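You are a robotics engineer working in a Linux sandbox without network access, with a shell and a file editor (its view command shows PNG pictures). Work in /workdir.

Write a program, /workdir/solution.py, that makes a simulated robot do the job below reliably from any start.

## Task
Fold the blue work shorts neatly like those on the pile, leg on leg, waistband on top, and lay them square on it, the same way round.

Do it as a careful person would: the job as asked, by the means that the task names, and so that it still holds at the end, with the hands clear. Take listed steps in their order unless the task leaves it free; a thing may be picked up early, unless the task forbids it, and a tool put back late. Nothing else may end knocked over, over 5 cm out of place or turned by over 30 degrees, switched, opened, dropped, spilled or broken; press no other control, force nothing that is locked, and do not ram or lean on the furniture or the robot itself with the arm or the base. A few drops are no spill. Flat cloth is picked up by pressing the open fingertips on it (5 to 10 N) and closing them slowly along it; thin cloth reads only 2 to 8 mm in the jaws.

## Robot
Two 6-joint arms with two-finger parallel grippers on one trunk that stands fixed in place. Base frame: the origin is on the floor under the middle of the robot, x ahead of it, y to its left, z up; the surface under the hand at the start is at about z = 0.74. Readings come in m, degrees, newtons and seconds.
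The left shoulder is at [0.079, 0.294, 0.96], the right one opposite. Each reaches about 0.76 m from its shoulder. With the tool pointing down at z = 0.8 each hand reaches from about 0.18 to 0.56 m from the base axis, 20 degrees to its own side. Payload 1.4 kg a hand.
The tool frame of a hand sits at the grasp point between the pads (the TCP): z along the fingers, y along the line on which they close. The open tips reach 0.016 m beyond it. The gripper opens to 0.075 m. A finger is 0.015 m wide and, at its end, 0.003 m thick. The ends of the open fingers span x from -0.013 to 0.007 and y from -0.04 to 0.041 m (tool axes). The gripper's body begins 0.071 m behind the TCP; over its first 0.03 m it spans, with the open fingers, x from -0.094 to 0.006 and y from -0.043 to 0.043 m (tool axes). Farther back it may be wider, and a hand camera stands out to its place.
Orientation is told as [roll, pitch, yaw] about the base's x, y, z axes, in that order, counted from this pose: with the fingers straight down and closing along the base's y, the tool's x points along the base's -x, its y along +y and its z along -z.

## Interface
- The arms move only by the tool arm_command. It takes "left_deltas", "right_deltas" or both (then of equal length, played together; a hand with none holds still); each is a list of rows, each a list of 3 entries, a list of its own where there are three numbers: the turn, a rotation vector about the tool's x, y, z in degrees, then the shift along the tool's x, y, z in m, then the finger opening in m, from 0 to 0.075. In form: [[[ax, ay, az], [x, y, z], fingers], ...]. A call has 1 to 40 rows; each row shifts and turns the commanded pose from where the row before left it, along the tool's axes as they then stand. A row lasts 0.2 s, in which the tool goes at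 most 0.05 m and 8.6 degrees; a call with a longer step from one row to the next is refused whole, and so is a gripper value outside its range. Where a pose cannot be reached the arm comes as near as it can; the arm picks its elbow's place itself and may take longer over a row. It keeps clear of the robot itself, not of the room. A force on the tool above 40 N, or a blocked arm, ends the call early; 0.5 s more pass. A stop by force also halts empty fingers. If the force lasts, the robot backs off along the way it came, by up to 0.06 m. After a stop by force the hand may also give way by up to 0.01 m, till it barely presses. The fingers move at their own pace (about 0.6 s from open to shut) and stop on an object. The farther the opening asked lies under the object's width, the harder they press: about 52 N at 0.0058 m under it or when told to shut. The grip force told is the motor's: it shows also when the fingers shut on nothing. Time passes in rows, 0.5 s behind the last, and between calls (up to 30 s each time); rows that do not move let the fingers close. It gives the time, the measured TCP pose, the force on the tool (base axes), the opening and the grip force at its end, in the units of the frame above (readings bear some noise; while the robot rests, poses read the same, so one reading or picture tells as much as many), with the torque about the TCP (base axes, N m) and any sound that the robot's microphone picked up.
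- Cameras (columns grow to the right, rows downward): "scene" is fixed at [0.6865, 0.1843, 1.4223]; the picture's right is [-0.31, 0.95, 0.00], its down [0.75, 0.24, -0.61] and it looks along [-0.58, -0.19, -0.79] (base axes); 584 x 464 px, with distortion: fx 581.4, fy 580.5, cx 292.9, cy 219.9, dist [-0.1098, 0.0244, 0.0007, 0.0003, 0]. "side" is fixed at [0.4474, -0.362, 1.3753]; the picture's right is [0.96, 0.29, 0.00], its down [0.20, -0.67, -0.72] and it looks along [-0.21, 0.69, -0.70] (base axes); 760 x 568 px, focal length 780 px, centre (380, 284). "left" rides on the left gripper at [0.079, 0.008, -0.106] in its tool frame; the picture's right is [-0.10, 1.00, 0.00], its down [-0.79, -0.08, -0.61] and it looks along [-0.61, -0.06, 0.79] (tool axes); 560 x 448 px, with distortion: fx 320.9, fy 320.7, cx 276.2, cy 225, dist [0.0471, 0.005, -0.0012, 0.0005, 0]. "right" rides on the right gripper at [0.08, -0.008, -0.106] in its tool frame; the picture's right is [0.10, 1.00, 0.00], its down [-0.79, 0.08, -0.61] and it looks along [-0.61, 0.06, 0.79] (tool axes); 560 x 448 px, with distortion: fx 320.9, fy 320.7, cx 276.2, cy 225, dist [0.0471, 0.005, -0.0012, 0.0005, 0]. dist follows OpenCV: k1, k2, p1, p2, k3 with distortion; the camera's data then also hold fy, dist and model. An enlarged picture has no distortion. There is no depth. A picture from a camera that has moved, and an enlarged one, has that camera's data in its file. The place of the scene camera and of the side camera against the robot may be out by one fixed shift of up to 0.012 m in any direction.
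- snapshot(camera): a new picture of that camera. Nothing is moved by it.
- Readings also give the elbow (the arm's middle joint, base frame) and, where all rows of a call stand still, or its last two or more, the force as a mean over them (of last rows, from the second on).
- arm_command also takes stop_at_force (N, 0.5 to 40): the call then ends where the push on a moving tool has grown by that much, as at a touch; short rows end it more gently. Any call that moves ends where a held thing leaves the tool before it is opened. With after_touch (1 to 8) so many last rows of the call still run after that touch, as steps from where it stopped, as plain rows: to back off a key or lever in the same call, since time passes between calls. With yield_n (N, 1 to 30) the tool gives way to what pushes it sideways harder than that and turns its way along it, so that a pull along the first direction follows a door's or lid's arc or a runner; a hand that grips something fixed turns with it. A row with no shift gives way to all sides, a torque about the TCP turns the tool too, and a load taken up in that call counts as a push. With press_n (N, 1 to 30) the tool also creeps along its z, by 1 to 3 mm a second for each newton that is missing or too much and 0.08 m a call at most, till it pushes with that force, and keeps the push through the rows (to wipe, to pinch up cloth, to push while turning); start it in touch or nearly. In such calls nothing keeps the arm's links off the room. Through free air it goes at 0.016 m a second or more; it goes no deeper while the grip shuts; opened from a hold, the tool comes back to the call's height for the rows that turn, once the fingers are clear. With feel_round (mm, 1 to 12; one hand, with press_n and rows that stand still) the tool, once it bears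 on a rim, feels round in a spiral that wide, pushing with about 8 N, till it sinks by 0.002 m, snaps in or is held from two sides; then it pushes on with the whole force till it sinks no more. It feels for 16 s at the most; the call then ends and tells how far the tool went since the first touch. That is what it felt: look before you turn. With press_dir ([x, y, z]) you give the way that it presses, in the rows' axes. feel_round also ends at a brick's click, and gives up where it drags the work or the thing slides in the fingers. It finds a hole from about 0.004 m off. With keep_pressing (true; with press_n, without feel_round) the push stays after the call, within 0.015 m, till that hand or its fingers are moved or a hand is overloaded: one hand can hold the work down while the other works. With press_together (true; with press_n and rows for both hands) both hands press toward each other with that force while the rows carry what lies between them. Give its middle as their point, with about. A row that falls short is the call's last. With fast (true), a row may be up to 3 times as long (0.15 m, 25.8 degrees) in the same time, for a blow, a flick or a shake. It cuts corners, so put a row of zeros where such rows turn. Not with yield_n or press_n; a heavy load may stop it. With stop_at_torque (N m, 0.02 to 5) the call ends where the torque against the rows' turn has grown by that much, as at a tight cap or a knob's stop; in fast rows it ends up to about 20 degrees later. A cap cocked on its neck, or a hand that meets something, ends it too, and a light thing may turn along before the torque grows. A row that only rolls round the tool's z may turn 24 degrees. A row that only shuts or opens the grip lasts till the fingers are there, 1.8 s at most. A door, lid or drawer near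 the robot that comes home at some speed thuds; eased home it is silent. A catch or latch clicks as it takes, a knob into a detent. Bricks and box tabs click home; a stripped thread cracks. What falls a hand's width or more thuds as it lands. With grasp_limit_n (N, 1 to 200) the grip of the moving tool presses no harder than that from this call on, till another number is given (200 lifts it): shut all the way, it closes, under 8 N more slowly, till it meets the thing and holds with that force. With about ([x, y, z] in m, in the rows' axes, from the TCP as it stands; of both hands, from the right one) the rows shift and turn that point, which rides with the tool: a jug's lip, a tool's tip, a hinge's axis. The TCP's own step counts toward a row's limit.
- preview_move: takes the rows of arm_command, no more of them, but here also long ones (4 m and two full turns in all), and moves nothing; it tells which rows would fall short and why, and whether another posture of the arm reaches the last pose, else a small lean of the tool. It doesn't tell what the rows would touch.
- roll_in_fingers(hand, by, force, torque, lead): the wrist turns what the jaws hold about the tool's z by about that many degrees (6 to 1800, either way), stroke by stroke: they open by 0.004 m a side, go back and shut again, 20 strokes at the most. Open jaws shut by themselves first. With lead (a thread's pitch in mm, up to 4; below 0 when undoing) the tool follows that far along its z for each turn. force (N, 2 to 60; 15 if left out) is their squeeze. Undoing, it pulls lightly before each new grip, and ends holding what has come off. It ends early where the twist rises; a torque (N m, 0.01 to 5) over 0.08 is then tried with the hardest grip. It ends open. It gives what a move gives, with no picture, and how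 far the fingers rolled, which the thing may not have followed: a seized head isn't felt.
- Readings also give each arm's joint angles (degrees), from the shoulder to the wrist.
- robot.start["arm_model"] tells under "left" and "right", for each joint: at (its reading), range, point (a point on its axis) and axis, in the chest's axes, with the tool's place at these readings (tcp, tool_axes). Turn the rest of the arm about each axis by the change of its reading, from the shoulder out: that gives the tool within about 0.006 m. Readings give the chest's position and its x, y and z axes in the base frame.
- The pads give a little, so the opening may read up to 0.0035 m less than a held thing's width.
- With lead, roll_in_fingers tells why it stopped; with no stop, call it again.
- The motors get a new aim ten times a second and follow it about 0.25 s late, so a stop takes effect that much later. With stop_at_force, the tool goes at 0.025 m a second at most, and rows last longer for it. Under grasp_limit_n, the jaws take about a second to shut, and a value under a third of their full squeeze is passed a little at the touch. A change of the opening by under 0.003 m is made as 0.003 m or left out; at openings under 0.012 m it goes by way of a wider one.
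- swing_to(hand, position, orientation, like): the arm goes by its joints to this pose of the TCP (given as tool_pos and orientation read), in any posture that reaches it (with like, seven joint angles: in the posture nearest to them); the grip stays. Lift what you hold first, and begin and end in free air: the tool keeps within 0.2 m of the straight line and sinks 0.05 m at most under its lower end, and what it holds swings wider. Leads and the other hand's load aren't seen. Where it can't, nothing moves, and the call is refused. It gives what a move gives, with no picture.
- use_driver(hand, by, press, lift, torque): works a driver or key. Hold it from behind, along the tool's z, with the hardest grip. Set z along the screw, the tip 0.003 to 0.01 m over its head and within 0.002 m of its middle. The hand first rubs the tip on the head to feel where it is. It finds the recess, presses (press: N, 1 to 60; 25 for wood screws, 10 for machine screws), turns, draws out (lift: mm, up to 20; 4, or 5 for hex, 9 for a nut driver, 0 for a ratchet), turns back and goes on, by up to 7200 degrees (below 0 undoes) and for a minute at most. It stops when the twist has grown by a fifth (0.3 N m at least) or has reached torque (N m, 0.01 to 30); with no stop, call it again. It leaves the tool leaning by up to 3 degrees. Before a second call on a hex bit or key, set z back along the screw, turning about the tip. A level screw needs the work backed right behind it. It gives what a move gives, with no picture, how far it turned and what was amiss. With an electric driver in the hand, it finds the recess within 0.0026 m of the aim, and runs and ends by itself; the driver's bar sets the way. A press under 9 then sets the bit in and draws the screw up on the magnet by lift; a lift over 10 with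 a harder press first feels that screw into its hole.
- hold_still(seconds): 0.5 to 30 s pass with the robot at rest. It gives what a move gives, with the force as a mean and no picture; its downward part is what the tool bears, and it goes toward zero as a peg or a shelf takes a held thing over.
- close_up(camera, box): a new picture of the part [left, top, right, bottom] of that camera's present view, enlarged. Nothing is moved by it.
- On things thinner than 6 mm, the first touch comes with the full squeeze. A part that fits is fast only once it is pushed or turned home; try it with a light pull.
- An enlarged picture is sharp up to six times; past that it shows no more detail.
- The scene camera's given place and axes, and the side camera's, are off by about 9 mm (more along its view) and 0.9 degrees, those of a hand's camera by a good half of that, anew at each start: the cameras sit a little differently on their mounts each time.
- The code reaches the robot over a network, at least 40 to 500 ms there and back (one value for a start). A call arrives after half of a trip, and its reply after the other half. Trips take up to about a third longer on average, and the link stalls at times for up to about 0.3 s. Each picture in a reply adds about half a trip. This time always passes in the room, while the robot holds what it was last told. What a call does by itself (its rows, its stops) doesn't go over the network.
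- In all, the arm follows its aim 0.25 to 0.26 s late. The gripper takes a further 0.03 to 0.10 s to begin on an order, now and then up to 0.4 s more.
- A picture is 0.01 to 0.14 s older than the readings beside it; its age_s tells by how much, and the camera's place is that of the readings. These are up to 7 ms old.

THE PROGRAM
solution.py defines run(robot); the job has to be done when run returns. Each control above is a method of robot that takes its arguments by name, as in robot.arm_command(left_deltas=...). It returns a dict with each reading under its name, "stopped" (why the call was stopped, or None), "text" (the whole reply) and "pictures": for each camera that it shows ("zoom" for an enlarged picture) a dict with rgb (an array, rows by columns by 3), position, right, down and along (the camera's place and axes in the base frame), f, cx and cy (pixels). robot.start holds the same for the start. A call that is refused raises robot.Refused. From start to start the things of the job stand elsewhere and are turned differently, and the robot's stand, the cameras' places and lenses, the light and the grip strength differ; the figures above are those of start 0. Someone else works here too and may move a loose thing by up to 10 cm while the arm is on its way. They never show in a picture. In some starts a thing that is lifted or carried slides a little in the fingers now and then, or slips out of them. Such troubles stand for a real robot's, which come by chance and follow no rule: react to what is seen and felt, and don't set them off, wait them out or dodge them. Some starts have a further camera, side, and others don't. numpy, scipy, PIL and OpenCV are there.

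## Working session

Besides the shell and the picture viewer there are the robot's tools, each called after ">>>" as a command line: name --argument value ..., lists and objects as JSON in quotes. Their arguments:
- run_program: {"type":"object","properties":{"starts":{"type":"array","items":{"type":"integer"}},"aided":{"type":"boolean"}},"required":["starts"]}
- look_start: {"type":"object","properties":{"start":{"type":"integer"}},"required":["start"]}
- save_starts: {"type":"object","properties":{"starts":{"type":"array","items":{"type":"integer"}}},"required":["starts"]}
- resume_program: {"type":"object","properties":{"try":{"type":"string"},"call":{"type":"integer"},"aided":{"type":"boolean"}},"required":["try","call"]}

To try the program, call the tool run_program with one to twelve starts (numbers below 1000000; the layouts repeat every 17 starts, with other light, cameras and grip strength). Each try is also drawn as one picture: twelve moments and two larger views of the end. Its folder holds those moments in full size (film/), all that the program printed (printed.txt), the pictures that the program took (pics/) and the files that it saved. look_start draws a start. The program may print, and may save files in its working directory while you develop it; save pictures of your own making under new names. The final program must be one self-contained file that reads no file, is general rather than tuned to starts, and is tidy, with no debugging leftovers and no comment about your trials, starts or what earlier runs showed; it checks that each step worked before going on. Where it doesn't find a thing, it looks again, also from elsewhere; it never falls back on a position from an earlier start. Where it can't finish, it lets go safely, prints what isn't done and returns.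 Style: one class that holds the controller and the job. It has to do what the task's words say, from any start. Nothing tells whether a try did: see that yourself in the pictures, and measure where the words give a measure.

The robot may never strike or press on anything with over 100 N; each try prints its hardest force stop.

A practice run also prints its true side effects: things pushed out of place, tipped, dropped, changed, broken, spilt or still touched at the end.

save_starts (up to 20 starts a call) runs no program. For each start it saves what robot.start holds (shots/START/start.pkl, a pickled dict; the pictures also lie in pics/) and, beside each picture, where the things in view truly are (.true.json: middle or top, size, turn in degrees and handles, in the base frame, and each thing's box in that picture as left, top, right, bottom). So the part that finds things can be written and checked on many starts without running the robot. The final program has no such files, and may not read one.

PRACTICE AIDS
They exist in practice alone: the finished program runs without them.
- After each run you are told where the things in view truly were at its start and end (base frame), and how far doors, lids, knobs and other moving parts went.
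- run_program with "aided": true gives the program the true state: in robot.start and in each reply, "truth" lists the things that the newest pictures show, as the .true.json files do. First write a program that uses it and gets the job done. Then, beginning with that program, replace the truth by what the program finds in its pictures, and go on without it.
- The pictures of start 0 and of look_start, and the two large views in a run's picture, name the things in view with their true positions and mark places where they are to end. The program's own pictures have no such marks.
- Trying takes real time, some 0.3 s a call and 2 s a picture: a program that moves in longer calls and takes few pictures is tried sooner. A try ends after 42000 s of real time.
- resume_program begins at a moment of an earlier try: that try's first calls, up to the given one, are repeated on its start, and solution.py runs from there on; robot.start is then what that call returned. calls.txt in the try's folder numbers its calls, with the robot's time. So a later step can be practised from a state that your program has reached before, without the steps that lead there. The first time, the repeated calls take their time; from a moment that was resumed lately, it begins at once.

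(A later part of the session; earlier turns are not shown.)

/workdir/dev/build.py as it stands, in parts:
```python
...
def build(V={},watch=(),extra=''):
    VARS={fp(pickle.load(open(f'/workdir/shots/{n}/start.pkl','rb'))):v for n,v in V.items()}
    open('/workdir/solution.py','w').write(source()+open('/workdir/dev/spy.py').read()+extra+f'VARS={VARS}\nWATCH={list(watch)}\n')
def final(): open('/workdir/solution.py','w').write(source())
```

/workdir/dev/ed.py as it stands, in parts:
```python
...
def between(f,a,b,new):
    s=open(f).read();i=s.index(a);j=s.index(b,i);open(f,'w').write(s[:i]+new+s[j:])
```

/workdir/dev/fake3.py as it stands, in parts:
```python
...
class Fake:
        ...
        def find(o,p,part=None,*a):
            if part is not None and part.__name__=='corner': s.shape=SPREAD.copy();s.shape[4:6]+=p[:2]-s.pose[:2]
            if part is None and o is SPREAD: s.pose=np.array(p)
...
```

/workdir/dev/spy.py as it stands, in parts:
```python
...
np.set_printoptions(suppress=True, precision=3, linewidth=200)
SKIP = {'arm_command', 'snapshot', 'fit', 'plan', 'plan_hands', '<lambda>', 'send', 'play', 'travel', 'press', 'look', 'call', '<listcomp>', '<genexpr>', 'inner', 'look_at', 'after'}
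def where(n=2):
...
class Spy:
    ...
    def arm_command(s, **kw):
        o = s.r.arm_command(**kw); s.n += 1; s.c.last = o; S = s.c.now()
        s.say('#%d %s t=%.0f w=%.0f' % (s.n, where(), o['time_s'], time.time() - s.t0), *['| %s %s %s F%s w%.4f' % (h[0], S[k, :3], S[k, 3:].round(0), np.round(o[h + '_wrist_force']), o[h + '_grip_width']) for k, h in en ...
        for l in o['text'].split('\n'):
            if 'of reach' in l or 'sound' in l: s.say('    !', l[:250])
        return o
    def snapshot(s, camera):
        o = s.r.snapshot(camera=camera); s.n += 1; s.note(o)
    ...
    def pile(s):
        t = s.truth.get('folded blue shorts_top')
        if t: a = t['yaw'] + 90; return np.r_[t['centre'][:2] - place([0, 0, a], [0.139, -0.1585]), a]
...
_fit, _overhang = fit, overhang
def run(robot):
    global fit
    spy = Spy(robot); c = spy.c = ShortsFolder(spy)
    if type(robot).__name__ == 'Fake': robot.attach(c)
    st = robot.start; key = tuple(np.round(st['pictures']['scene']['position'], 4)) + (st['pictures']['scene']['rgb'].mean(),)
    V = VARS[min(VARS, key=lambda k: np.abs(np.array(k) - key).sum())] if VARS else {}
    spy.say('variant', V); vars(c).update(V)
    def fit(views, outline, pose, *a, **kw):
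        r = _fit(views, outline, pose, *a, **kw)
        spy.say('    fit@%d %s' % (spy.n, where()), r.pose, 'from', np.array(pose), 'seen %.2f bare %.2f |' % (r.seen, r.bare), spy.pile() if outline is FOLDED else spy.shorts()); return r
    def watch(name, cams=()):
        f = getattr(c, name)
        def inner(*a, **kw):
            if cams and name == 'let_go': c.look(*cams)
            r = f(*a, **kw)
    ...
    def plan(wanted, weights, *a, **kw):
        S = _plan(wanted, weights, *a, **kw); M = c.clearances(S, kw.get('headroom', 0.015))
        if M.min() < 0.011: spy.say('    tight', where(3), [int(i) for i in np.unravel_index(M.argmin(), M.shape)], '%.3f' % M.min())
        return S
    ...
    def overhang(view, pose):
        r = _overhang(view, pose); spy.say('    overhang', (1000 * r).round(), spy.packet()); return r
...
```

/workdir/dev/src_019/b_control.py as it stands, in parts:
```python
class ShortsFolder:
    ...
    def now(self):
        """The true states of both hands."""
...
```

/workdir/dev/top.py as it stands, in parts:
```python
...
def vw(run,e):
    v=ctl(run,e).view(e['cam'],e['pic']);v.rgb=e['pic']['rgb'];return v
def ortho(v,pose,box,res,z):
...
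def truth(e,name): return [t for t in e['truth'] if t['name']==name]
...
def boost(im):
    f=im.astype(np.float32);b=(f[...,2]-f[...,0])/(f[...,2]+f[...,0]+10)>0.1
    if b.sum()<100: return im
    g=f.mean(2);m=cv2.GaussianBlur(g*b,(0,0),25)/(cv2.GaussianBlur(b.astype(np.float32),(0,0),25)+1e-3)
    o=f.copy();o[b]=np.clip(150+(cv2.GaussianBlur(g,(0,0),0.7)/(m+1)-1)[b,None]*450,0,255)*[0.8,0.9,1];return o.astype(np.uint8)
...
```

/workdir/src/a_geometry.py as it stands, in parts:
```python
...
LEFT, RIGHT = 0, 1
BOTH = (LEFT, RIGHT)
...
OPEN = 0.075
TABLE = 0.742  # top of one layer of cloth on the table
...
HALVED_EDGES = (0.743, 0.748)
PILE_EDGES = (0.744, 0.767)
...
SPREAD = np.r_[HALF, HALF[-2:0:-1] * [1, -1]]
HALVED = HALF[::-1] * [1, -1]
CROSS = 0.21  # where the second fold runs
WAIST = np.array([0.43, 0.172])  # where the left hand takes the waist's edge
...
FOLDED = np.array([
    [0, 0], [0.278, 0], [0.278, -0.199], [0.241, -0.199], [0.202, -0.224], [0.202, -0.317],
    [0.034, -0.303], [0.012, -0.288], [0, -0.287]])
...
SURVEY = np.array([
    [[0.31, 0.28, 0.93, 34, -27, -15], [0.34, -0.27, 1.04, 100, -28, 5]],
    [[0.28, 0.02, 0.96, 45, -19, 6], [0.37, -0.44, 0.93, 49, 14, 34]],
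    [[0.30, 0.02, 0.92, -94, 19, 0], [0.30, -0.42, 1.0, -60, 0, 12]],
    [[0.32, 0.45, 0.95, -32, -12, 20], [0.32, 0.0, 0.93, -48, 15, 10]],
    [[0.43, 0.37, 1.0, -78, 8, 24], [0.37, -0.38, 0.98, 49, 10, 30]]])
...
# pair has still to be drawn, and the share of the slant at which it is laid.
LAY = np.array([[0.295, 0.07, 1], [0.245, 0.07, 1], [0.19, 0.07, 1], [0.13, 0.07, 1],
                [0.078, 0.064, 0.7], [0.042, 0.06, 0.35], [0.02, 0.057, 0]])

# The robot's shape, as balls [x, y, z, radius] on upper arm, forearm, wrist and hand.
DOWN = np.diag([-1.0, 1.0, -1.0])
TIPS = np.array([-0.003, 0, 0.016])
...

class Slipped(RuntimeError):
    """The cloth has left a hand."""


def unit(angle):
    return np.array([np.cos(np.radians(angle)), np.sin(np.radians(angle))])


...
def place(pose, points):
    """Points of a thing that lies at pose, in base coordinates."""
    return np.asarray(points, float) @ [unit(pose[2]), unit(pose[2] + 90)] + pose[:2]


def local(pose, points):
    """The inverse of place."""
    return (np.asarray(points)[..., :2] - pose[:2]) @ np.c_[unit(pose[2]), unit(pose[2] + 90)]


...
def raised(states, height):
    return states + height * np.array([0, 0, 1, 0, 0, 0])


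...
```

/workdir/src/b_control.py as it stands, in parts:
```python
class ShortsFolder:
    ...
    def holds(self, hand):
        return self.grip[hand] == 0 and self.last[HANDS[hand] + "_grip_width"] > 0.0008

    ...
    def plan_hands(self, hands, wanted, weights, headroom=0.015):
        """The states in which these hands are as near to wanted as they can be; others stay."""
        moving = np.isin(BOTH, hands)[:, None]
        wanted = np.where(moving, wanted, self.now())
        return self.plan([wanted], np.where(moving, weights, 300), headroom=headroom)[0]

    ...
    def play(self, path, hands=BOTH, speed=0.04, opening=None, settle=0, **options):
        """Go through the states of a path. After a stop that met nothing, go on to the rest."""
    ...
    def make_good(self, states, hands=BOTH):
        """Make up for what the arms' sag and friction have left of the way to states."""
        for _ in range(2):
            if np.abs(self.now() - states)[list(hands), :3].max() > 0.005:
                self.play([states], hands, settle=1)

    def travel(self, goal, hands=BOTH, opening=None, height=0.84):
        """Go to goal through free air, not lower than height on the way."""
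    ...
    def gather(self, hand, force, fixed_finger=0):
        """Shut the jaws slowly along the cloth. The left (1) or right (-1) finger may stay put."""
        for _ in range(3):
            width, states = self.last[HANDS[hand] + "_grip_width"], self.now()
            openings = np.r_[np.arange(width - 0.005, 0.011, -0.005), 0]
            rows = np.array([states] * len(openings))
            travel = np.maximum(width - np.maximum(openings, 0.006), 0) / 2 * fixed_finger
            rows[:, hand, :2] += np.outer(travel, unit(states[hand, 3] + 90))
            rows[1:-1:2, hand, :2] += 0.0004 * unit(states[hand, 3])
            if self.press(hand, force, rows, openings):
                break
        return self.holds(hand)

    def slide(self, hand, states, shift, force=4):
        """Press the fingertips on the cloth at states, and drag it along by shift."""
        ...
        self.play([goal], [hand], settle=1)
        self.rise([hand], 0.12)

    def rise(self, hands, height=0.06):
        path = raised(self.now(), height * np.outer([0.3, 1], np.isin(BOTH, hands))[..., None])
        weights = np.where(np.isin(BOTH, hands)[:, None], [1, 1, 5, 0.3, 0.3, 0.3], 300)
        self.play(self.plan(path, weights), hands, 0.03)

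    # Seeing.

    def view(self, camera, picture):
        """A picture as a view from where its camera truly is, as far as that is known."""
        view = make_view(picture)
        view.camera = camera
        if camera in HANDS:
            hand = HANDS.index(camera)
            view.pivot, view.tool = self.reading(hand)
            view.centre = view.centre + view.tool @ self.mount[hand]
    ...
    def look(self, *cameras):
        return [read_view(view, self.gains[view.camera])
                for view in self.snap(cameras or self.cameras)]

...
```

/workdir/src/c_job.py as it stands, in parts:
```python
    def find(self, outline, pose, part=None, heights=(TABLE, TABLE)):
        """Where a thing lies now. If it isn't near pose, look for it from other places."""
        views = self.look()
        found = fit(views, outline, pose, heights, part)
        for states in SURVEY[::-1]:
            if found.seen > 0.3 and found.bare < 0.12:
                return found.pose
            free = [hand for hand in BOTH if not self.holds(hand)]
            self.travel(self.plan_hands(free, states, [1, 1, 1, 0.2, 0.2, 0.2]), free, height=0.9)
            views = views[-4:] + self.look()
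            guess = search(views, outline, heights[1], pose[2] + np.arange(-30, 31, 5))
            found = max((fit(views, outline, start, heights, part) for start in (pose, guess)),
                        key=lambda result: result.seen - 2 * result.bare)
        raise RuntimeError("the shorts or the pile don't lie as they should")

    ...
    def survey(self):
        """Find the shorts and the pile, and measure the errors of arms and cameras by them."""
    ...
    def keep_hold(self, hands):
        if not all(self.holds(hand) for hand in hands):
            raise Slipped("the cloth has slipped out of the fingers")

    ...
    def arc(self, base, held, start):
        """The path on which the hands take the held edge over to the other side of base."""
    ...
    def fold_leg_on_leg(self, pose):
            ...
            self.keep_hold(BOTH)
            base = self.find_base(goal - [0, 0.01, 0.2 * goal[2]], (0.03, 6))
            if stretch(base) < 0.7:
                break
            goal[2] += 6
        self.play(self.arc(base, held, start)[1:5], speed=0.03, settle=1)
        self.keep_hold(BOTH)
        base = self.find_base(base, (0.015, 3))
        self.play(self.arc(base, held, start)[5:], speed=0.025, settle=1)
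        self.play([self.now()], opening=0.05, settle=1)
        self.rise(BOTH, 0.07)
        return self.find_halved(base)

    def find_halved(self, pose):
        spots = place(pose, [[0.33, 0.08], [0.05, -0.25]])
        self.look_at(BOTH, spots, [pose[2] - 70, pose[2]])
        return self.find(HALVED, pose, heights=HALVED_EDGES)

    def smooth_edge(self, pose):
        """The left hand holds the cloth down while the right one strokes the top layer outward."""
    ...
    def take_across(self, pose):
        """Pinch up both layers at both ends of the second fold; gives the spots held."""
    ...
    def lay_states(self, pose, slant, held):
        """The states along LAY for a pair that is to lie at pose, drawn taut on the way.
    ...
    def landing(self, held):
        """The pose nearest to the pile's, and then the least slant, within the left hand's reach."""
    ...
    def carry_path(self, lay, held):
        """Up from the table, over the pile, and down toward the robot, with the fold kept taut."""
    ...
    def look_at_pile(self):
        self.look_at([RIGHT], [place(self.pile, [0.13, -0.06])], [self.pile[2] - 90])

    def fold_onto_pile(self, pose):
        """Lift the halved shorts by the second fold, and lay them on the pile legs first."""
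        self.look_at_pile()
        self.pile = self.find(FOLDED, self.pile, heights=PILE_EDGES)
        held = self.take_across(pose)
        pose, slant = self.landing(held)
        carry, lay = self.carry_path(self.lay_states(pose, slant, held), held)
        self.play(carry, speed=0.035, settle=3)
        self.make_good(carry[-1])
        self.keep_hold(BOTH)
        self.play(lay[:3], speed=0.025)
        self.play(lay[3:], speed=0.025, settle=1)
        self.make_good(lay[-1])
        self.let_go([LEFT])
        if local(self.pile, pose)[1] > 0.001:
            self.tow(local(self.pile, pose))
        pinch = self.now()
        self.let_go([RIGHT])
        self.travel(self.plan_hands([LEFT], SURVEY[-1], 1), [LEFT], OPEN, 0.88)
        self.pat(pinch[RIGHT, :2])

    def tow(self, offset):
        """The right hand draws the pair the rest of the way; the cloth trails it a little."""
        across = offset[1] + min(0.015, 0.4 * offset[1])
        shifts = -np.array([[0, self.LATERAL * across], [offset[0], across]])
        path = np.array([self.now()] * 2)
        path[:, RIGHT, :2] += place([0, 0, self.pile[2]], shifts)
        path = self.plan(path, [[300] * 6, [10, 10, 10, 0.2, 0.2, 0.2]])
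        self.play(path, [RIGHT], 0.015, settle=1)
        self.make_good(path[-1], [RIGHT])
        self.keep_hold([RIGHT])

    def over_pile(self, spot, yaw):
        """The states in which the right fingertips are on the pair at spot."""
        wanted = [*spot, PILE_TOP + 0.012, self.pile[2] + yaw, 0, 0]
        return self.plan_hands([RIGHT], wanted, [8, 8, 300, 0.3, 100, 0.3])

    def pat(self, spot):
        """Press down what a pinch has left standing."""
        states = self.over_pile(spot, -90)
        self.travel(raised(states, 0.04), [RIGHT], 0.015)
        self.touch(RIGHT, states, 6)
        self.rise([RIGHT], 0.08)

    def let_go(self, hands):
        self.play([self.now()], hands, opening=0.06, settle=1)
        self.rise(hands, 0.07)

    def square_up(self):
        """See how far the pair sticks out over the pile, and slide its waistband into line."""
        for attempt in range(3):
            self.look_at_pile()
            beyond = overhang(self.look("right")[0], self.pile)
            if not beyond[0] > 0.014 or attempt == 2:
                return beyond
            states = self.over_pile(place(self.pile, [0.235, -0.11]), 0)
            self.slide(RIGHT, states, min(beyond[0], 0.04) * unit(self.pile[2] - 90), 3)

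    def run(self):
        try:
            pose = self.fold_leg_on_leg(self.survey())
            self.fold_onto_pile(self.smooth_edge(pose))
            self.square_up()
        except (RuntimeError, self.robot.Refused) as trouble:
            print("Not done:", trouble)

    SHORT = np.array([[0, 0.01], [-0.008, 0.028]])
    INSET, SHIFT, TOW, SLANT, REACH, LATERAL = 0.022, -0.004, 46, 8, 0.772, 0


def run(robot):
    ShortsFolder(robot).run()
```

```bash
cd /workdir; cat > dev/e22.py <<'E'
import sys;sys.path.insert(0,'dev');from ed import *
sub(G,'''class Slipped(RuntimeError):
    """The cloth has left a hand."""''','''class Upset(RuntimeError):
    """Something has slipped or been moved, so that a fold has to be begun again."""''')
sub(G,'CROSS = 0.21 ','CROSS = 0.213 ')
between(G,'LAY = np.array(','\n# The robot','''LAY = np.array([[0.295, 0.075, 1], [0.225, 0.075, 1], [0.18, 0.06, 1], [0.13, 0.06, 1],
                [0.078, 0.057, 0.7], [0.042, 0.054, 0.35], [0.02, 0.051, 0]])
''')
sub(C,'''        return self.holds(hand)

    def slide''','''        self.rest[hand] = self.now()[hand]
        return self.holds(hand)

    def slide''')
sub(C,'''    # Seeing.
''','''    def let_go(self, hands):
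        self.play([self.now()], hands, opening=0.06, settle=1)
        self.rise(hands, 0.07)

    def put_down(self):
        """Put down what the hands hold, let go of it, and take them clear."""
        holding = [hand for hand in BOTH if self.holds(hand)]
        if holding:
            goal = self.plan_hands(holding, raised(self.rest, 0.012), [8, 8, 8, 0.3, 0.3, 0.3])
            self.travel(goal, holding, height=0.8)
        self.let_go(BOTH)
        self.travel(SURVEY[-1], opening=OPEN, height=0.9)

    # Seeing.
''')
between(J,'    def let_go(self, hands):','    def square_up','')
sub(J,'def find(self, outline, pose, part=None, heights=(TABLE, TABLE)):','def find(self, outline, pose, part=None, heights=(TABLE, TABLE), least_seen=0.3):')
sub(J,'found.seen > 0.3 and','found.seen > least_seen and')
sub(J,'self.find(HALVED, pose, heights=HALVED_EDGES)','self.find(HALVED, pose, heights=HALVED_EDGES, least_seen=0.6)')
sub(J,'raise Slipped(','raise Upset(')
sub(J,'''        self.play(self.arc(base, held, start)[5:], speed=0.025, settle=1)
        self.play([self.now()], opening=0.05, settle=1)
''','''        path = self.arc(base, held, start)
        self.rest = path[-1]
        self.play(path[5:], speed=0.025, settle=1)
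        self.play([self.now()], opening=0.05, settle=1)
''')
between(J,'        held = self.take_across(pose)','    def over_pile','''        held = self.take_across(pose)
        if fit(self.look(), FOLDED, self.pile, PILE_EDGES, doubt=(0.003, 0.5)).bare > 0.25:
            raise Upset("the pile has been moved")
        pose, slant = self.landing(held)
        carry, lay = self.carry_path(self.lay_states(pose, slant, held), held)
        for part in (carry[:2], carry[2:]):
            self.play(part, speed=0.035, settle=2)
            self.keep_hold(BOTH)
        self.make_good(carry[-1])
        self.rest = lay[-1]
        self.play(lay[:2], speed=0.025)
        self.play(lay[2:], speed=self.SPEED, settle=1)
        self.make_good(lay[-1])
        self.let_go([LEFT])
        self.tow(local(self.pile, pose))
        pinch = self.now()[RIGHT, :2]
        self.let_go([RIGHT])
        self.travel(self.plan_hands([LEFT], SURVEY[-1], 1), [LEFT], OPEN, 0.88)
        self.pat(pinch)

    def tow(self, offset):
        """The right hand draws the pair the rest of the way: across first, which keeps it square."""
        if offset[1] < 0.001:
            return
        trail = min(0.012, 0.3 * offset[1])
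        shifts = -np.array([[0, offset[1] + trail], [offset[0] + 0.4 * trail, offset[1] + trail]])
        path = np.array([self.now()] * 2)
        path[:, RIGHT, :2] += place([0, 0, self.pile[2]], shifts)
        path = self.plan(path, [[300] * 6, [10, 10, 10, 0.2, 0.2, 0.2]])
        self.rest = path[-1]
        self.play(path, [RIGHT], 0.015, settle=1)
        self.make_good(path[-1], [RIGHT])

''')
between(J,'    def square_up(self):','\n\ndef run(robot)','''    def square_up(self):
        """See how far the pair sticks out over the pile, and slide its waistband into line."""
        for attempt in range(3):
            self.look_at_pile()
            beyond = overhang(self.look("right")[0], self.pile)
            if not beyond[0] > 0.014 or attempt == 2:
                break
            states = self.over_pile(place(self.pile, [0.235, -0.11]), 0)
            self.slide(RIGHT, states, min(beyond[0], 0.04) * unit(self.pile[2] - 90), 3)
        if np.any(beyond > 0.03):
            raise RuntimeError(f"the shorts stick out {np.nanmax(beyond):.3f} m over the pile")

    # The job.

    def persist(self, fold, pose, find_again):
        """Make a fold. If that is upset, put the cloth back, find it and begin again."""
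        for _ in range(2):
            try:
                return fold(pose)
            except Upset:
                self.put_down()
                pose = find_again(pose)
        return fold(pose)

    def give_up(self):
        try:
            self.put_down()
        except (RuntimeError, self.robot.Refused):
            still = [[[0, 0, 0], [0, 0, 0], OPEN]]
            self.robot.arm_command(left_deltas=still, right_deltas=still)

    def run(self):
        task = "finding the shorts"
        try:
            pose = self.survey()
            task = "folding them leg on leg"
            pose = self.persist(self.fold_leg_on_leg, pose, lambda near: self.find(SPREAD, near))
            pose = self.smooth_edge(pose)
            task = "folding them across and laying them square on the pile"
            self.persist(self.fold_onto_pile, pose, self.find_halved)
            self.square_up()
        except (RuntimeError, ValueError, self.robot.Refused) as trouble:
            print(f"Not done, from this step on: {task} ({trouble}).")
            self.give_up()

    SHORT = np.array([[0, 0.01], [-0.008, 0.028]])
    INSET, SHIFT, TOW, SLANT, REACH, SPEED = 0.022, 0.001, 58, 8, 0.772, 0.025
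''')
E
python3 dev/e22.py; python3 - <<'E'
import re
s=open('/workdir/dev/spy.py').read()
s=s.replace("vars(c).update(V)","vars(c).update(V); LAY[:2, 1] = V.get('D', LAY[0, 1])")
s=s.replace("'look_at', 'after'}","'look_at', 'after', 'snap', 'persist'}")
s=s.replace("""        return o
    def shorts(s):""","""        if 'survey' in s.log[-1]['tag']: s.log[-1]['truth'] = list(s.truth.values())
        s.log[-1]['gains'] = dict(s.c.gains)
        return o
    def shorts(s):""")
open('/workdir/dev/spy.py','w').write(s)
t=open('/workdir/dev/top.py').read()
t=t.replace("f=im.astype(np.float32);b=(f[...,2]-f[...,0])/(f[...,2]+f[...,0]+10)>0.1","f=im.astype(np.float32);b=(f[...,2]-f[...,0])/(f[...,2]+f[...,0]+10)>0.085")
t=t.replace("v.rgb=e['pic']['rgb'];return v","v.rgb=np.clip(e['pic']['rgb']*e.get('gains',{}).get(e['cam'],1),0,255).astype(np.uint8);return v")
open('/workdir/dev/top.py','w').write(t)
E
cat > dev/v4.py <<'E'
import sys;sys.path.insert(0,'dev');from build import *
A={};B=dict(D=0.092);F=dict(SPEED=0.045)
V={254:A,114:F,106:A,223:A,210:F,213:A,237:B,216:B,200:B,224:F,215:B,205:A}
build(V,[('let_go',('scene','right'))])
E
python3 dev/v4.py; cat dev/fake3.py | head -60
```

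```text
"""dry run with drawn pictures, scripted cloth and false joint offsets"""
import sys,pickle,json,glob,os,time
sys.path.insert(0,'/workdir/dev');from mk import PILE
src=open('/workdir/solution.py').read();ns={};exec(compile(src,'solution','exec'),ns);globals().update({k:v for k,v in ns.items() if k[0]!='_'})
class Fake:
    class Refused(Exception): pass
    def __init__(s,n):
        s.start=pickle.load(open(f'/workdir/shots/{n}/start.pkl','rb'));s.o=dict(s.start,text='',stopped=None);m=n%17;rng=np.random.default_rng(n)
        s.pose=np.array([.245 if m in(9,10,13) else .295 if m==6 else .195,.04 if m==8 else -.01 if m in(2,3,11,15,16) else -.06 if m in(12,14) else -.11 if m in(1,4,13) else .09,0])
        a=rng.uniform(-6,6);s.pile=np.r_[np.array(PILE[m])-place([0,0,a],[.139,-.158]),a];s.shape=SPREAD.copy()
        s.t=ShortsFolder(s);s.t.bias=rng.normal(size=36)*0.8;s.packet=None;s.err=[]
    def attach(s,c):
        s.c=c
        def hook(name,f):
            g=getattr(c,name)
            def inner(*a,**k): f(*a);return g(*a,**k)
            setattr(c,name,inner)
        def base(b,d):
            if d[0]>0.02: s.pose=np.array(b)+[.005,-.008,-1]
            s.shape=HALVED
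        hook('find_base',base)
        def find(o,p,part=None,*a):
            if part is not None and part.__name__=='corner': s.shape=SPREAD.copy();s.shape[4:6]+=p[:2]-s.pose[:2]
            if part is None and o is SPREAD: s.pose=np.array(p)
        hook('find',find)
        def lay(*a): s.shape=None
        hook('let_go',lay);c.mount_shift=lambda v:np.zeros(3)
    def arm_command(s,left_deltas=None,right_deltas=None,**kw):
        o=dict(s.o);n=0
        for h,rows in(('left',left_deltas),('right',right_deltas)):
            if rows is None: continue
            p=np.array(o[h+'_tool_pos']);R=Rot.from_euler('xyz',o[h+'_orientation'],degrees=True).as_matrix()@DOWN;n=len(rows);assert 1<=n<=40
            for a,d,g in rows:
                assert np.linalg.norm(d)<=0.05 and np.linalg.norm(a)<=8.6 and 0<=g<=0.075,(h,a,d,g)
                p=p+R@d;R=R@Rot.from_rotvec(a,degrees=True).as_matrix()
            o[h+'_tool_pos']=p.tolist();o[h+'_orientation']=Rot.from_matrix(R@DOWN).as_euler('xyz',degrees=True).tolist();o[h+'_grip_width']=max(g,0.004)
            if 'press_n' in kw:
                k=HANDS.index(h);s.t.last=s.c.last=o;s.err.append((s.t.now()-s.c.now())[k]);o[h+'_tool_pos'][2]+=0.744-s.t.now()[k,2]
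        o['time_s']+=0.2*n+0.5;s.o=s.t.last=o;return o
    def snapshot(s,camera):
        p=dict(s.start['pictures'][camera])
        if camera in HANDS:
            R0,R=(Rot.from_euler('xyz',o[camera+'_orientation'],degrees=True).as_matrix() for o in(s.start,s.o));T=R@R0.T
            for k in('right','down','along'): p[k]=T@p[k]
            p['position']=np.array(s.o[camera+'_tool_pos'])+T@(np.array(p['position'])-s.start[camera+'_tool_pos'])
        im=np.zeros_like(p['rgb'])+np.uint8([200,150,100]);p['rgb']=im[:8,:8];v=s.t.view(camera,p);H,W=im.shape[:2]
        rays=rays_at(v,np.indices((W,H)).T.reshape(-1,2).astype(float));down=(rays@v.axes)[:,2]<-0.05
        def hit(poly,pose,z):
            M=cv2.fillPoly(np.zeros((1001,1001),np.uint8),[np.round((poly+.5)*1000)[:,::-1].astype(np.int32)],1)>0
            return (look_up(M,(local(pose,on_level(v,rays,z)[0])[:,::-1]+.5)*1000)&down).reshape(H,W)
        if s.shape is not None: im[hit(s.shape,s.pose,TABLE)]=(70,90,135)
        for z in(.744,.755,.767): im[hit(FOLDED,s.pile,z)]=(70,90,135)
        im[(on_level(v,rays,.85)[0][:,0]<0.15).reshape(H,W)&(v.centre[2]>.85)|~down.reshape(H,W)]=70
        if camera in HANDS: im[200:,:200]=im[200:,360:]=im[330:]=200
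        p['rgb']=im;return dict(pictures={camera:p})
os.makedirs('/workdir/tmp/f%s'%sys.argv[1],exist_ok=True);os.chdir('/workdir/tmp/f%s'%sys.argv[1])
for n in sys.argv[1:]:
    t=time.time();f=Fake(int(n));ns['run'](f)
    print(n,'cpu %.0f'%(time.time()-t),'tip err',np.abs(np.array(f.err or [[0]*6])).max(0)*[1e3,1e3,1e3,1,1,1],'pile err',f.c.pile-f.pile if f.c.pile is not None else None)
    print(''.join(l[:190].rstrip()+'\n' for l in open('log.txt') if (len(sys.argv)==2 or 'tight' in l or 'landing' in l)),end='')
```

```bash
cd /workdir; sed -i 's/self.play(part, speed=0.035, settle=2)/self.play(part, speed=0.035, settle=3)/' src/c_job.py; python3 dev/v4.py; cat > dev/dry.sh <<'E'
cd /workdir; (OMP_NUM_THREADS=1 python3 dev/fake3.py ${1:-0 2 4 6 8 10 12 14 16} > tmp/o1 2>&1 & OMP_NUM_THREADS=1 python3 dev/fake3.py ${2:-1 3 5 7 9 11 13 15} > tmp/o2 2>&1; wait; cat tmp/o1 tmp/o2 | grep -v "None$" | sed 's/tip err.*//' | cut -c1-150 | tr '\n' ' ' | sed 's/ \([0-9]* cpu\)/\n\1/g;s/  */ /g'; echo)
E
timeout 570 bash dev/dry.sh "254 114 106 223 210 213" "237 216 200 224 215 205"
```

```text
254 cpu 19 landing (array([ 0.21 , -0.342, -0.459]), 14) [ 0.21 -0.342 -0.459]
114 cpu 22 landing (array([ 0.24 , -0.396, 2.62 ]), 26) [ 0.235 -0.405 2.62 ]
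106 cpu 24 landing (array([ 0.303, -0.374, 5.692]), 28) [ 0.254 -0.473 5.692]
223 cpu 19 landing (array([ 0.215, -0.357, 4.829]), 12) [ 0.215 -0.357 4.829]
210 cpu 21 landing (array([ 0.279, -0.269, 2.505]), 10) [ 0.279 -0.269 2.505]
213 cpu 20 landing (array([ 0.259, -0.261, 2.076]), 8) [ 0.259 -0.261 2.076]
237 cpu 22 landing (array([ 0.202, -0.349, -0.104]), 18) [ 0.202 -0.349 -0.104]
216 cpu 21 landing (array([ 0.233, -0.398, 5.298]), 24) [ 0.224 -0.415 5.298]
200 cpu 26 landing (array([ 0.309, -0.369, 1.613]), 34) [ 0.258 -0.455 1.613]
224 cpu 20 landing (array([ 0.237, -0.356, 0.473]), 22) [ 0.237 -0.356 0.473]
215 cpu 20 landing (array([ 0.241, -0.36 , 4.547]), 20) [ 0.241 -0.36 4.547]
205 cpu 21 landing (array([ 0.206, -0.405, 4.52 ]), 22) [ 0.174 -0.467 4.52 ] 
```

>>> run_program --starts '[254,114,106,223,210,213,237,216,200,224,215,205]' --aided true

```text
start 254: the program ran to its end; ended at 245 s after 137 calls; force stops 0; side effects: none; picture: runs/023_start254/film.png
truly, at the start (base frame, m): blue work shorts middle [0.433, -0.01, 0.743], its own corners (two of the hem, then the upper outer ends) [[0.195, 0.307, 0.746], [0.195, -0.327, 0.746], [0.675, -0.208, 0.747], [0.674, 0.185, 0.751]], the middle of its top edge [0.675, -0.01, 0.742], 100% lying open; folded blue shorts middle [0.345, -0.505, 0.764], turned -88.0 degrees; folded blue shorts middle [0.35, -0.498, 0.748], turned -91.0 degrees; yellow duster middle [0.342, 0.458, 0.756], its own corners [[0.371, 0.43, 0.743], [0.343, 0.324, 0.741], [0.268, 0.476, 0.766], [0.403, 0.557, 0.741]], 28% lying open
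truly, at the end (base frame, m): blue work shorts middle [0.316, -0.478, 0.781], its own corners (two of the hem, then the upper outer ends) [[0.354, -0.665, 0.768], [0.383, -0.664, 0.777], [0.48, -0.514, 0.776], [0.461, -0.528, 0.798]], the middle of its top edge [0.464, -0.337, 0.795], 33% lying open; folded blue shorts middle [0.345, -0.505, 0.764], turned -88.0 degrees; folded blue shorts middle [0.35, -0.498, 0.748], turned -91.0 degrees; yellow duster middle [0.342, 0.458, 0.756], its own corners [[0.371, 0.43, 0.743], [0.343, 0.324, 0.741], [0.268, 0.476, 0.766], [0.403, 0.557, 0.741]], 28% lying open; red sealant bottle middle [0.203, 0.644, 0.775], turned 22.0 degrees
{} t=244 hems [ 142 -319] [ 171 -319] waist [ 274 -172] [ 254 -186] neck [264   5] box [ 11 -10] [  -3 -292] [ 171 -319] [264  11] top 0.811

start 114: the program ran to its end; ended at 221 s after 156 calls; force stops 0; side effects: none; picture: runs/023_start114/film.png
truly, at the start (base frame, m): blue work shorts middle [0.433, -0.06, 0.743], its own corners (two of the hem, then the upper outer ends) [[0.195, 0.257, 0.746], [0.195, -0.377, 0.746], [0.675, -0.258, 0.747], [0.674, 0.135, 0.751]], the middle of its top edge [0.675, -0.06, 0.742], 100% lying open; folded blue shorts middle [0.331, -0.569, 0.764], turned -86.0 degrees; folded blue shorts middle [0.336, -0.563, 0.748], turned -89.0 degrees; yellow duster middle [0.342, 0.408, 0.756], its own corners [[0.371, 0.38, 0.743], [0.343, 0.274, 0.741], [0.268, 0.426, 0.766], [0.403, 0.507, 0.741]], 28% lying open
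truly, at the end (base frame, m): blue work shorts middle [0.311, -0.538, 0.781], its own corners (two of the hem, then the upper outer ends) [[0.36, -0.697, 0.773], [0.392, -0.717, 0.773], [0.472, -0.597, 0.776], [0.449, -0.595, 0.797]], the middle of its top edge [0.463, -0.406, 0.789], 32% lying open; folded blue shorts middle [0.331, -0.569, 0.764], turned -86.0 degrees; yellow duster middle [0.342, 0.408, 0.756], its own corners [[0.371, 0.38, 0.743], [0.343, 0.274, 0.741], [0.268, 0.426, 0.766], [0.403, 0.507, 0.741]], 28% lying open; folded blue shorts middle [0.336, -0.563, 0.748], turned -89.0 degrees; red sealant bottle middle [0.203, 0.594, 0.775], turned 22.0 degrees; purple threadlocker bottle middle [0.203, 0.652, 0.775], turned 22.0 degrees; black caddy middle [0.385, 0.71, 0.753], turned 0.0 degrees
{'SPEED': 0.045} t=221 hems [ 159 -288] [ 190 -310] waist [ 278 -196] [ 255 -193] neck [282  -5] box [  -3 -259] [ 190 -310] [282  -5] [24 14] top 0.802

start 106: the program ran to its end; ended at 213 s after 132 calls; force stops 0; side effects: none; picture: runs/023_start106/film.png
truly, at the start (base frame, m): blue work shorts middle [0.433, -0.11, 0.743], its own corners (two of the hem, then the upper outer ends) [[0.195, 0.207, 0.746], [0.195, -0.427, 0.746], [0.675, -0.308, 0.747], [0.674, 0.085, 0.751]], the middle of its top edge [0.675, -0.11, 0.742], 100% lying open; yellow duster middle [0.342, 0.358, 0.756], its own corners [[0.371, 0.33, 0.743], [0.343, 0.224, 0.741], [0.267, 0.376, 0.766], [0.403, 0.457, 0.741]], 28% lying open; folded blue shorts middle [0.406, -0.617, 0.764], turned -92.0 degrees; folded blue shorts middle [0.412, -0.611, 0.748], turned -94.0 degrees
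truly, at the end (base frame, m): blue work shorts middle [0.391, -0.584, 0.782], its own corners (two of the hem, then the upper outer ends) [[0.46, -0.708, 0.775], [0.474, -0.759, 0.772], [0.548, -0.64, 0.775], [0.523, -0.646, 0.794]], the middle of its top edge [0.535, -0.457, 0.794], 31% lying open; folded blue shorts middle [0.406, -0.617, 0.764], turned -91.0 degrees; yellow duster middle [0.342, 0.358, 0.756], its own corners [[0.371, 0.33, 0.743], [0.343, 0.224, 0.741], [0.267, 0.376, 0.766], [0.403, 0.457, 0.741]], 28% lying open; folded blue shorts middle [0.412, -0.611, 0.748], turned -94.0 degrees; red sealant bottle middle [0.203, 0.544, 0.775], turned 22.0 degrees; black caddy middle [0.385, 0.66, 0.753], turned 0.0 degrees; purple threadlocker bottle middle [0.203, 0.602, 0.775], turned 22.0 degrees; yellow oil bottle middle [0.203, 0.66, 0.779], turned 22.0 degrees
{} t=212 hems [ 195 -249] [ 209 -299] waist [ 281 -179] [ 256 -185] neck [265   4] box [8 3] [   9 -274] [ 209 -299] [265   5] top 0.805

start 223: the program ran to its end; ended at 224 s after 152 calls; force stops 0; side effects: none; picture: runs/023_start223/film.png
truly, at the start (base frame, m): blue work shorts middle [0.433, -0.01, 0.743], its own corners (two of the hem, then the upper outer ends) [[0.195, 0.307, 0.746], [0.195, -0.327, 0.746], [0.675, -0.208, 0.747], [0.674, 0.185, 0.751]], the middle of its top edge [0.675, -0.01, 0.742], 100% lying open; folded blue shorts middle [0.365, -0.507, 0.764], turned -89.0 degrees; yellow duster middle [0.342, 0.458, 0.756], its own corners [[0.371, 0.43, 0.743], [0.343, 0.324, 0.741], [0.268, 0.476, 0.766], [0.403, 0.557, 0.741]], 28% lying open; folded blue shorts middle [0.37, -0.5, 0.748], turned -92.0 degrees
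truly, at the end (base frame, m): blue work shorts middle [0.343, -0.477, 0.781], its own corners (two of the hem, then the upper outer ends) [[0.376, -0.669, 0.774], [0.437, -0.641, 0.777], [0.51, -0.504, 0.776], [0.488, -0.54, 0.787]], the middle of its top edge [0.489, -0.345, 0.792], 34% lying open; folded blue shorts middle [0.365, -0.507, 0.764], turned -89.0 degrees; folded blue shorts middle [0.37, -0.5, 0.748], turned -92.0 degrees; yellow duster middle [0.342, 0.458, 0.756], its own corners [[0.371, 0.43, 0.743], [0.343, 0.324, 0.741], [0.268, 0.476, 0.766], [0.403, 0.557, 0.741]], 28% lying open; red sealant bottle middle [0.203, 0.644, 0.775], turned 22.0 degrees
{} t=224 hems [ 147 -321] [ 209 -294] waist [ 284 -158] [ 261 -194] neck [266   1] box [8 1] [   4 -287] [ 209 -294] [265  15] top 0.803

start 210: the program ran to its end; ended at 270 s after 168 calls; force stops 0; side effects: none; picture: runs/023_start210/film.png
truly, at the start (base frame, m): blue work shorts middle [0.533, 0.09, 0.743], its own corners (two of the hem, then the upper outer ends) [[0.295, 0.407, 0.746], [0.295, -0.227, 0.746], [0.775, -0.108, 0.747], [0.774, 0.285, 0.751]], the middle of its top edge [0.775, 0.09, 0.742], 100% lying open; folded blue shorts middle [0.426, -0.422, 0.764], turned -90.0 degrees; folded blue shorts middle [0.431, -0.416, 0.748], turned -93.0 degrees
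truly, at the end (base frame, m): blue work shorts middle [0.413, -0.397, 0.781], its own corners (two of the hem, then the upper outer ends) [[0.46, -0.567, 0.774], [0.499, -0.58, 0.768], [0.567, -0.452, 0.777], [0.557, -0.443, 0.797]], the middle of its top edge [0.559, -0.258, 0.784], 32% lying open; folded blue shorts middle [0.425, -0.422, 0.764], turned -90.0 degrees; folded blue shorts middle [0.432, -0.416, 0.748], turned -93.0 degrees; yellow duster middle [0.442, 0.558, 0.756], its own corners [[0.471, 0.53, 0.743], [0.443, 0.424, 0.741], [0.368, 0.576, 0.766], [0.503, 0.657, 0.741]], 28% lying open
{'SPEED': 0.045} t=269 hems [ 174 -304] [ 213 -316] waist [ 281 -189] [ 271 -180] neck [273   5] box [13 -5] [  17 -283] [ 213 -316] [273   5] top 0.803

start 213: the program ran to its end; ended at 257 s after 152 calls; force stops 0; side effects: none; picture: runs/023_start213/film.png
truly, at the start (base frame, m): blue work shorts middle [0.483, 0.09, 0.743], its own corners (two of the hem, then the upper outer ends) [[0.245, 0.407, 0.746], [0.245, -0.227, 0.746], [0.725, -0.108, 0.747], [0.724, 0.285, 0.751]], the middle of its top edge [0.725, 0.09, 0.742], 100% lying open; folded blue shorts middle [0.404, -0.414, 0.764], turned -85.0 degrees; folded blue shorts middle [0.409, -0.408, 0.748], turned -88.0 degrees
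truly, at the end (base frame, m): blue work shorts middle [0.385, -0.397, 0.781], its own corners (two of the hem, then the upper outer ends) [[0.426, -0.573, 0.769], [0.481, -0.555, 0.777], [0.546, -0.434, 0.773], [0.531, -0.434, 0.802]], the middle of its top edge [0.516, -0.247, 0.79], 32% lying open; folded blue shorts middle [0.404, -0.414, 0.764], turned -85.0 degrees; folded blue shorts middle [0.409, -0.408, 0.748], turned -88.0 degrees; yellow duster middle [0.392, 0.558, 0.756], its own corners [[0.421, 0.53, 0.743], [0.393, 0.424, 0.741], [0.318, 0.576, 0.766], [0.453, 0.657, 0.741]], 28% lying open
{} t=256 hems [ 147 -319] [ 203 -306] waist [ 279 -191] [ 264 -189] neck [265  -2] box [18 -8] [   1 -295] [ 203 -306] [267  -2] top 0.813

start 237: the program ran to its end; ended at 221 s after 138 calls; force stops 0; side effects: none; picture: runs/023_start237/film.png
truly, at the start (base frame, m): blue work shorts middle [0.433, -0.01, 0.743], its own corners (two of the hem, then the upper outer ends) [[0.195, 0.307, 0.746], [0.195, -0.327, 0.746], [0.675, -0.208, 0.747], [0.674, 0.185, 0.751]], the middle of its top edge [0.675, -0.01, 0.742], 100% lying open; yellow duster middle [0.342, 0.458, 0.756], its own corners [[0.371, 0.43, 0.743], [0.343, 0.324, 0.741], [0.268, 0.476, 0.766], [0.403, 0.557, 0.741]], 28% lying open; folded blue shorts middle [0.345, -0.505, 0.764], turned -88.0 degrees; folded blue shorts middle [0.35, -0.498, 0.748], turned -91.0 degrees
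truly, at the end (base frame, m): blue work shorts middle [0.322, -0.482, 0.781], its own corners (two of the hem, then the upper outer ends) [[0.355, -0.663, 0.771], [0.413, -0.632, 0.777], [0.487, -0.523, 0.776], [0.463, -0.532, 0.802]], the middle of its top edge [0.466, -0.344, 0.795], 32% lying open; folded blue shorts middle [0.345, -0.504, 0.764], turned -88.0 degrees; folded blue shorts middle [0.35, -0.498, 0.748], turned -91.0 degrees; yellow duster middle [0.342, 0.458, 0.756], its own corners [[0.371, 0.43, 0.743], [0.343, 0.324, 0.741], [0.268, 0.476, 0.766], [0.403, 0.557, 0.741]], 28% lying open; red sealant bottle middle [0.203, 0.644, 0.775], turned 22.0 degrees
{'D': 0.092} t=220 hems [ 143 -318] [ 202 -289] waist [ 280 -182] [ 256 -191] neck [266  -3] box [21 -3] [   0 -282] [ 202 -289] [267   1] top 0.807

start 216: the program ran to its end; ended at 229 s after 136 calls; force stops 0; side effects: none; picture: runs/023_start216/film.png
truly, at the start (base frame, m): blue work shorts middle [0.433, -0.06, 0.743], its own corners (two of the hem, then the upper outer ends) [[0.195, 0.257, 0.746], [0.195, -0.377, 0.746], [0.675, -0.258, 0.747], [0.674, 0.135, 0.751]], the middle of its top edge [0.675, -0.06, 0.742], 100% lying open; yellow duster middle [0.342, 0.408, 0.756], its own corners [[0.371, 0.38, 0.743], [0.343, 0.274, 0.741], [0.268, 0.426, 0.766], [0.403, 0.507, 0.741]], 28% lying open
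truly, at the end (base frame, m): blue work shorts middle [0.306, -0.537, 0.782], its own corners (two of the hem, then the upper outer ends) [[0.339, -0.707, 0.774], [0.355, -0.727, 0.771], [0.476, -0.59, 0.776], [0.455, -0.581, 0.797]], the middle of its top edge [0.462, -0.398, 0.79], 32% lying open; folded blue shorts middle [0.331, -0.569, 0.764], turned -86.0 degrees; yellow duster middle [0.342, 0.408, 0.756], its own corners [[0.371, 0.38, 0.743], [0.343, 0.274, 0.741], [0.268, 0.426, 0.766], [0.403, 0.507, 0.741]], 28% lying open; folded blue shorts middle [0.336, -0.563, 0.748], turned -89.0 degrees
{'D': 0.092} t=228 hems [ 137 -297] [ 152 -318] waist [ 282 -190] [ 262 -179] neck [282   3] box [25 18] [  -1 -265] [ 152 -318] [282   3] top 0.813

start 200: the program ran to its end; ended at 258 s after 150 calls; force stops 0; side effects: none; picture: runs/023_start200/film.png
truly, at the start (base frame, m): blue work shorts middle [0.483, -0.11, 0.743], its own corners (two of the hem, then the upper outer ends) [[0.245, 0.207, 0.746], [0.245, -0.427, 0.746], [0.725, -0.308, 0.747], [0.724, 0.085, 0.751]], the middle of its top edge [0.725, -0.11, 0.742], 100% lying open; yellow duster middle [0.392, 0.358, 0.756], its own corners [[0.421, 0.33, 0.743], [0.393, 0.224, 0.741], [0.318, 0.376, 0.766], [0.453, 0.457, 0.741]], 28% lying open; folded blue shorts middle [0.425, -0.615, 0.764], turned -86.0 degrees; folded blue shorts middle [0.43, -0.609, 0.748], turned -89.0 degrees
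truly, at the end (base frame, m): blue work shorts middle [0.412, -0.587, 0.782], its own corners (two of the hem, then the upper outer ends) [[0.445, -0.654, 0.773], [0.509, -0.73, 0.773], [0.565, -0.633, 0.775], [0.543, -0.642, 0.802]], the middle of its top edge [0.543, -0.456, 0.793], 29% lying open; yellow duster middle [0.392, 0.358, 0.756], its own corners [[0.421, 0.33, 0.743], [0.393, 0.224, 0.741], [0.318, 0.376, 0.766], [0.453, 0.457, 0.741]], 28% lying open; folded blue shorts middle [0.425, -0.615, 0.764], turned -86.0 degrees; folded blue shorts middle [0.43, -0.609, 0.748], turned -89.0 degrees; red sealant bottle middle [0.253, 0.544, 0.775], turned 22.0 degrees; purple threadlocker bottle middle [0.253, 0.602, 0.775], turned 22.0 degrees; black caddy middle [0.435, 0.66, 0.753], turned 0.0 degrees; yellow oil bottle middle [0.253, 0.66, 0.779], turned 22.0 degrees
Not done, from this step on: folding them across and laying them square on the pile (the shorts stick out 0.037 m over the pile).
{'D': 0.092} t=258 hems [ 156 -199] [ 215 -279] waist [ 277 -186] [ 255 -194] neck [268  -8] box [16  0] [  11 -271] [ 215 -279] [269  -3] top 0.805

start 224: the program ran to its end; ended at 199 s after 138 calls; force stops 0; side effects: none; picture: runs/023_start224/film.png
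truly, at the start (base frame, m): blue work shorts middle [0.433, -0.01, 0.743], its own corners (two of the hem, then the upper outer ends) [[0.195, 0.307, 0.746], [0.195, -0.327, 0.746], [0.675, -0.208, 0.747], [0.674, 0.185, 0.751]], the middle of its top edge [0.675, -0.01, 0.742], 100% lying open; folded blue shorts middle [0.329, -0.509, 0.764], turned -86.0 degrees; folded blue shorts middle [0.334, -0.503, 0.748], turned -89.0 degrees; yellow duster middle [0.342, 0.458, 0.756], its own corners [[0.371, 0.43, 0.743], [0.343, 0.324, 0.741], [0.268, 0.476, 0.766], [0.403, 0.557, 0.741]], 28% lying open
truly, at the end (base frame, m): blue work shorts middle [0.305, -0.48, 0.782], its own corners (two of the hem, then the upper outer ends) [[0.345, -0.657, 0.774], [0.38, -0.666, 0.773], [0.473, -0.517, 0.784], [0.454, -0.516, 0.8]], the middle of its top edge [0.45, -0.331, 0.786], 32% lying open; folded blue shorts middle [0.329, -0.509, 0.764], turned -86.0 degrees; folded blue shorts middle [0.334, -0.503, 0.748], turned -89.0 degrees; yellow duster middle [0.342, 0.458, 0.756], its own corners [[0.371, 0.43, 0.743], [0.343, 0.324, 0.741], [0.268, 0.476, 0.766], [0.403, 0.557, 0.741]], 28% lying open; red sealant bottle middle [0.203, 0.644, 0.775], turned 22.0 degrees
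{'SPEED': 0.045} t=199 hems [ 145 -307] [ 179 -319] waist [ 282 -177] [ 263 -174] neck [272  11] box [26  6] [ -12 -265] [ 179 -319] [272  11] top 0.811

start 215: the program ran to its end; ended at 240 s after 135 calls; force stops 0; side effects: none; picture: runs/023_start215/film.png
truly, at the start (base frame, m): blue work shorts middle [0.433, -0.01, 0.743], its own corners (two of the hem, then the upper outer ends) [[0.195, 0.307, 0.746], [0.195, -0.327, 0.746], [0.675, -0.208, 0.747], [0.674, 0.185, 0.751]], the middle of its top edge [0.675, -0.01, 0.742], 100% lying open; folded blue shorts middle [0.394, -0.508, 0.764], turned -94.0 degrees; folded blue shorts middle [0.4, -0.502, 0.748], turned -97.0 degrees; yellow duster middle [0.342, 0.458, 0.756], its own corners [[0.371, 0.43, 0.743], [0.343, 0.324, 0.741], [0.268, 0.476, 0.766], [0.403, 0.557, 0.741]], 28% lying open
truly, at the end (base frame, m): blue work shorts middle [0.375, -0.485, 0.781], its own corners (two of the hem, then the upper outer ends) [[0.377, -0.67, 0.769], [0.438, -0.672, 0.773], [0.525, -0.557, 0.776], [0.514, -0.539, 0.799]], the middle of its top edge [0.534, -0.36, 0.784], 32% lying open; folded blue shorts middle [0.394, -0.508, 0.764], turned -94.0 degrees; folded blue shorts middle [0.4, -0.502, 0.748], turned -97.0 degrees; yellow duster middle [0.342, 0.458, 0.756], its own corners [[0.371, 0.43, 0.743], [0.343, 0.324, 0.741], [0.268, 0.476, 0.766], [0.403, 0.557, 0.741]], 28% lying open
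{'D': 0.092} t=239 hems [ 133 -321] [ 194 -319] waist [ 273 -198] [ 261 -181] neck [268  -1] box [  -9 -278] [ 194 -319] [268  -1] [12  3] top 0.802

start 205: the program ran to its end; ended at 224 s after 135 calls; force stops 0; side effects: none; picture: runs/023_start205/film.png
truly, at the start (base frame, m): blue work shorts middle [0.433, -0.11, 0.743], its own corners (two of the hem, then the upper outer ends) [[0.195, 0.207, 0.746], [0.195, -0.427, 0.746], [0.675, -0.308, 0.747], [0.674, 0.085, 0.751]], the middle of its top edge [0.675, -0.11, 0.742], 100% lying open; yellow duster middle [0.342, 0.358, 0.756], its own corners [[0.371, 0.33, 0.743], [0.343, 0.224, 0.741], [0.268, 0.376, 0.766], [0.403, 0.457, 0.741]], 28% lying open
truly, at the end (base frame, m): blue work shorts middle [0.305, -0.594, 0.781], its own corners (two of the hem, then the upper outer ends) [[0.377, -0.75, 0.774], [0.389, -0.777, 0.771], [0.462, -0.647, 0.778], [0.449, -0.637, 0.796]], the middle of its top edge [0.447, -0.454, 0.786], 32% lying open; folded blue shorts middle [0.328, -0.615, 0.764], turned -89.0 degrees; folded blue shorts middle [0.333, -0.609, 0.748], turned -91.0 degrees; yellow duster middle [0.342, 0.358, 0.756], its own corners [[0.371, 0.33, 0.743], [0.343, 0.224, 0.741], [0.268, 0.376, 0.766], [0.403, 0.457, 0.741]], 28% lying open; black caddy middle [0.385, 0.66, 0.753], turned 0.0 degrees
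{} t=224 hems [ 186 -294] [ 197 -322] waist [ 272 -193] [ 260 -183] neck [261   0] box [  0 -10] [   1 -285] [ 197 -322] [261   0] top 0.801
```

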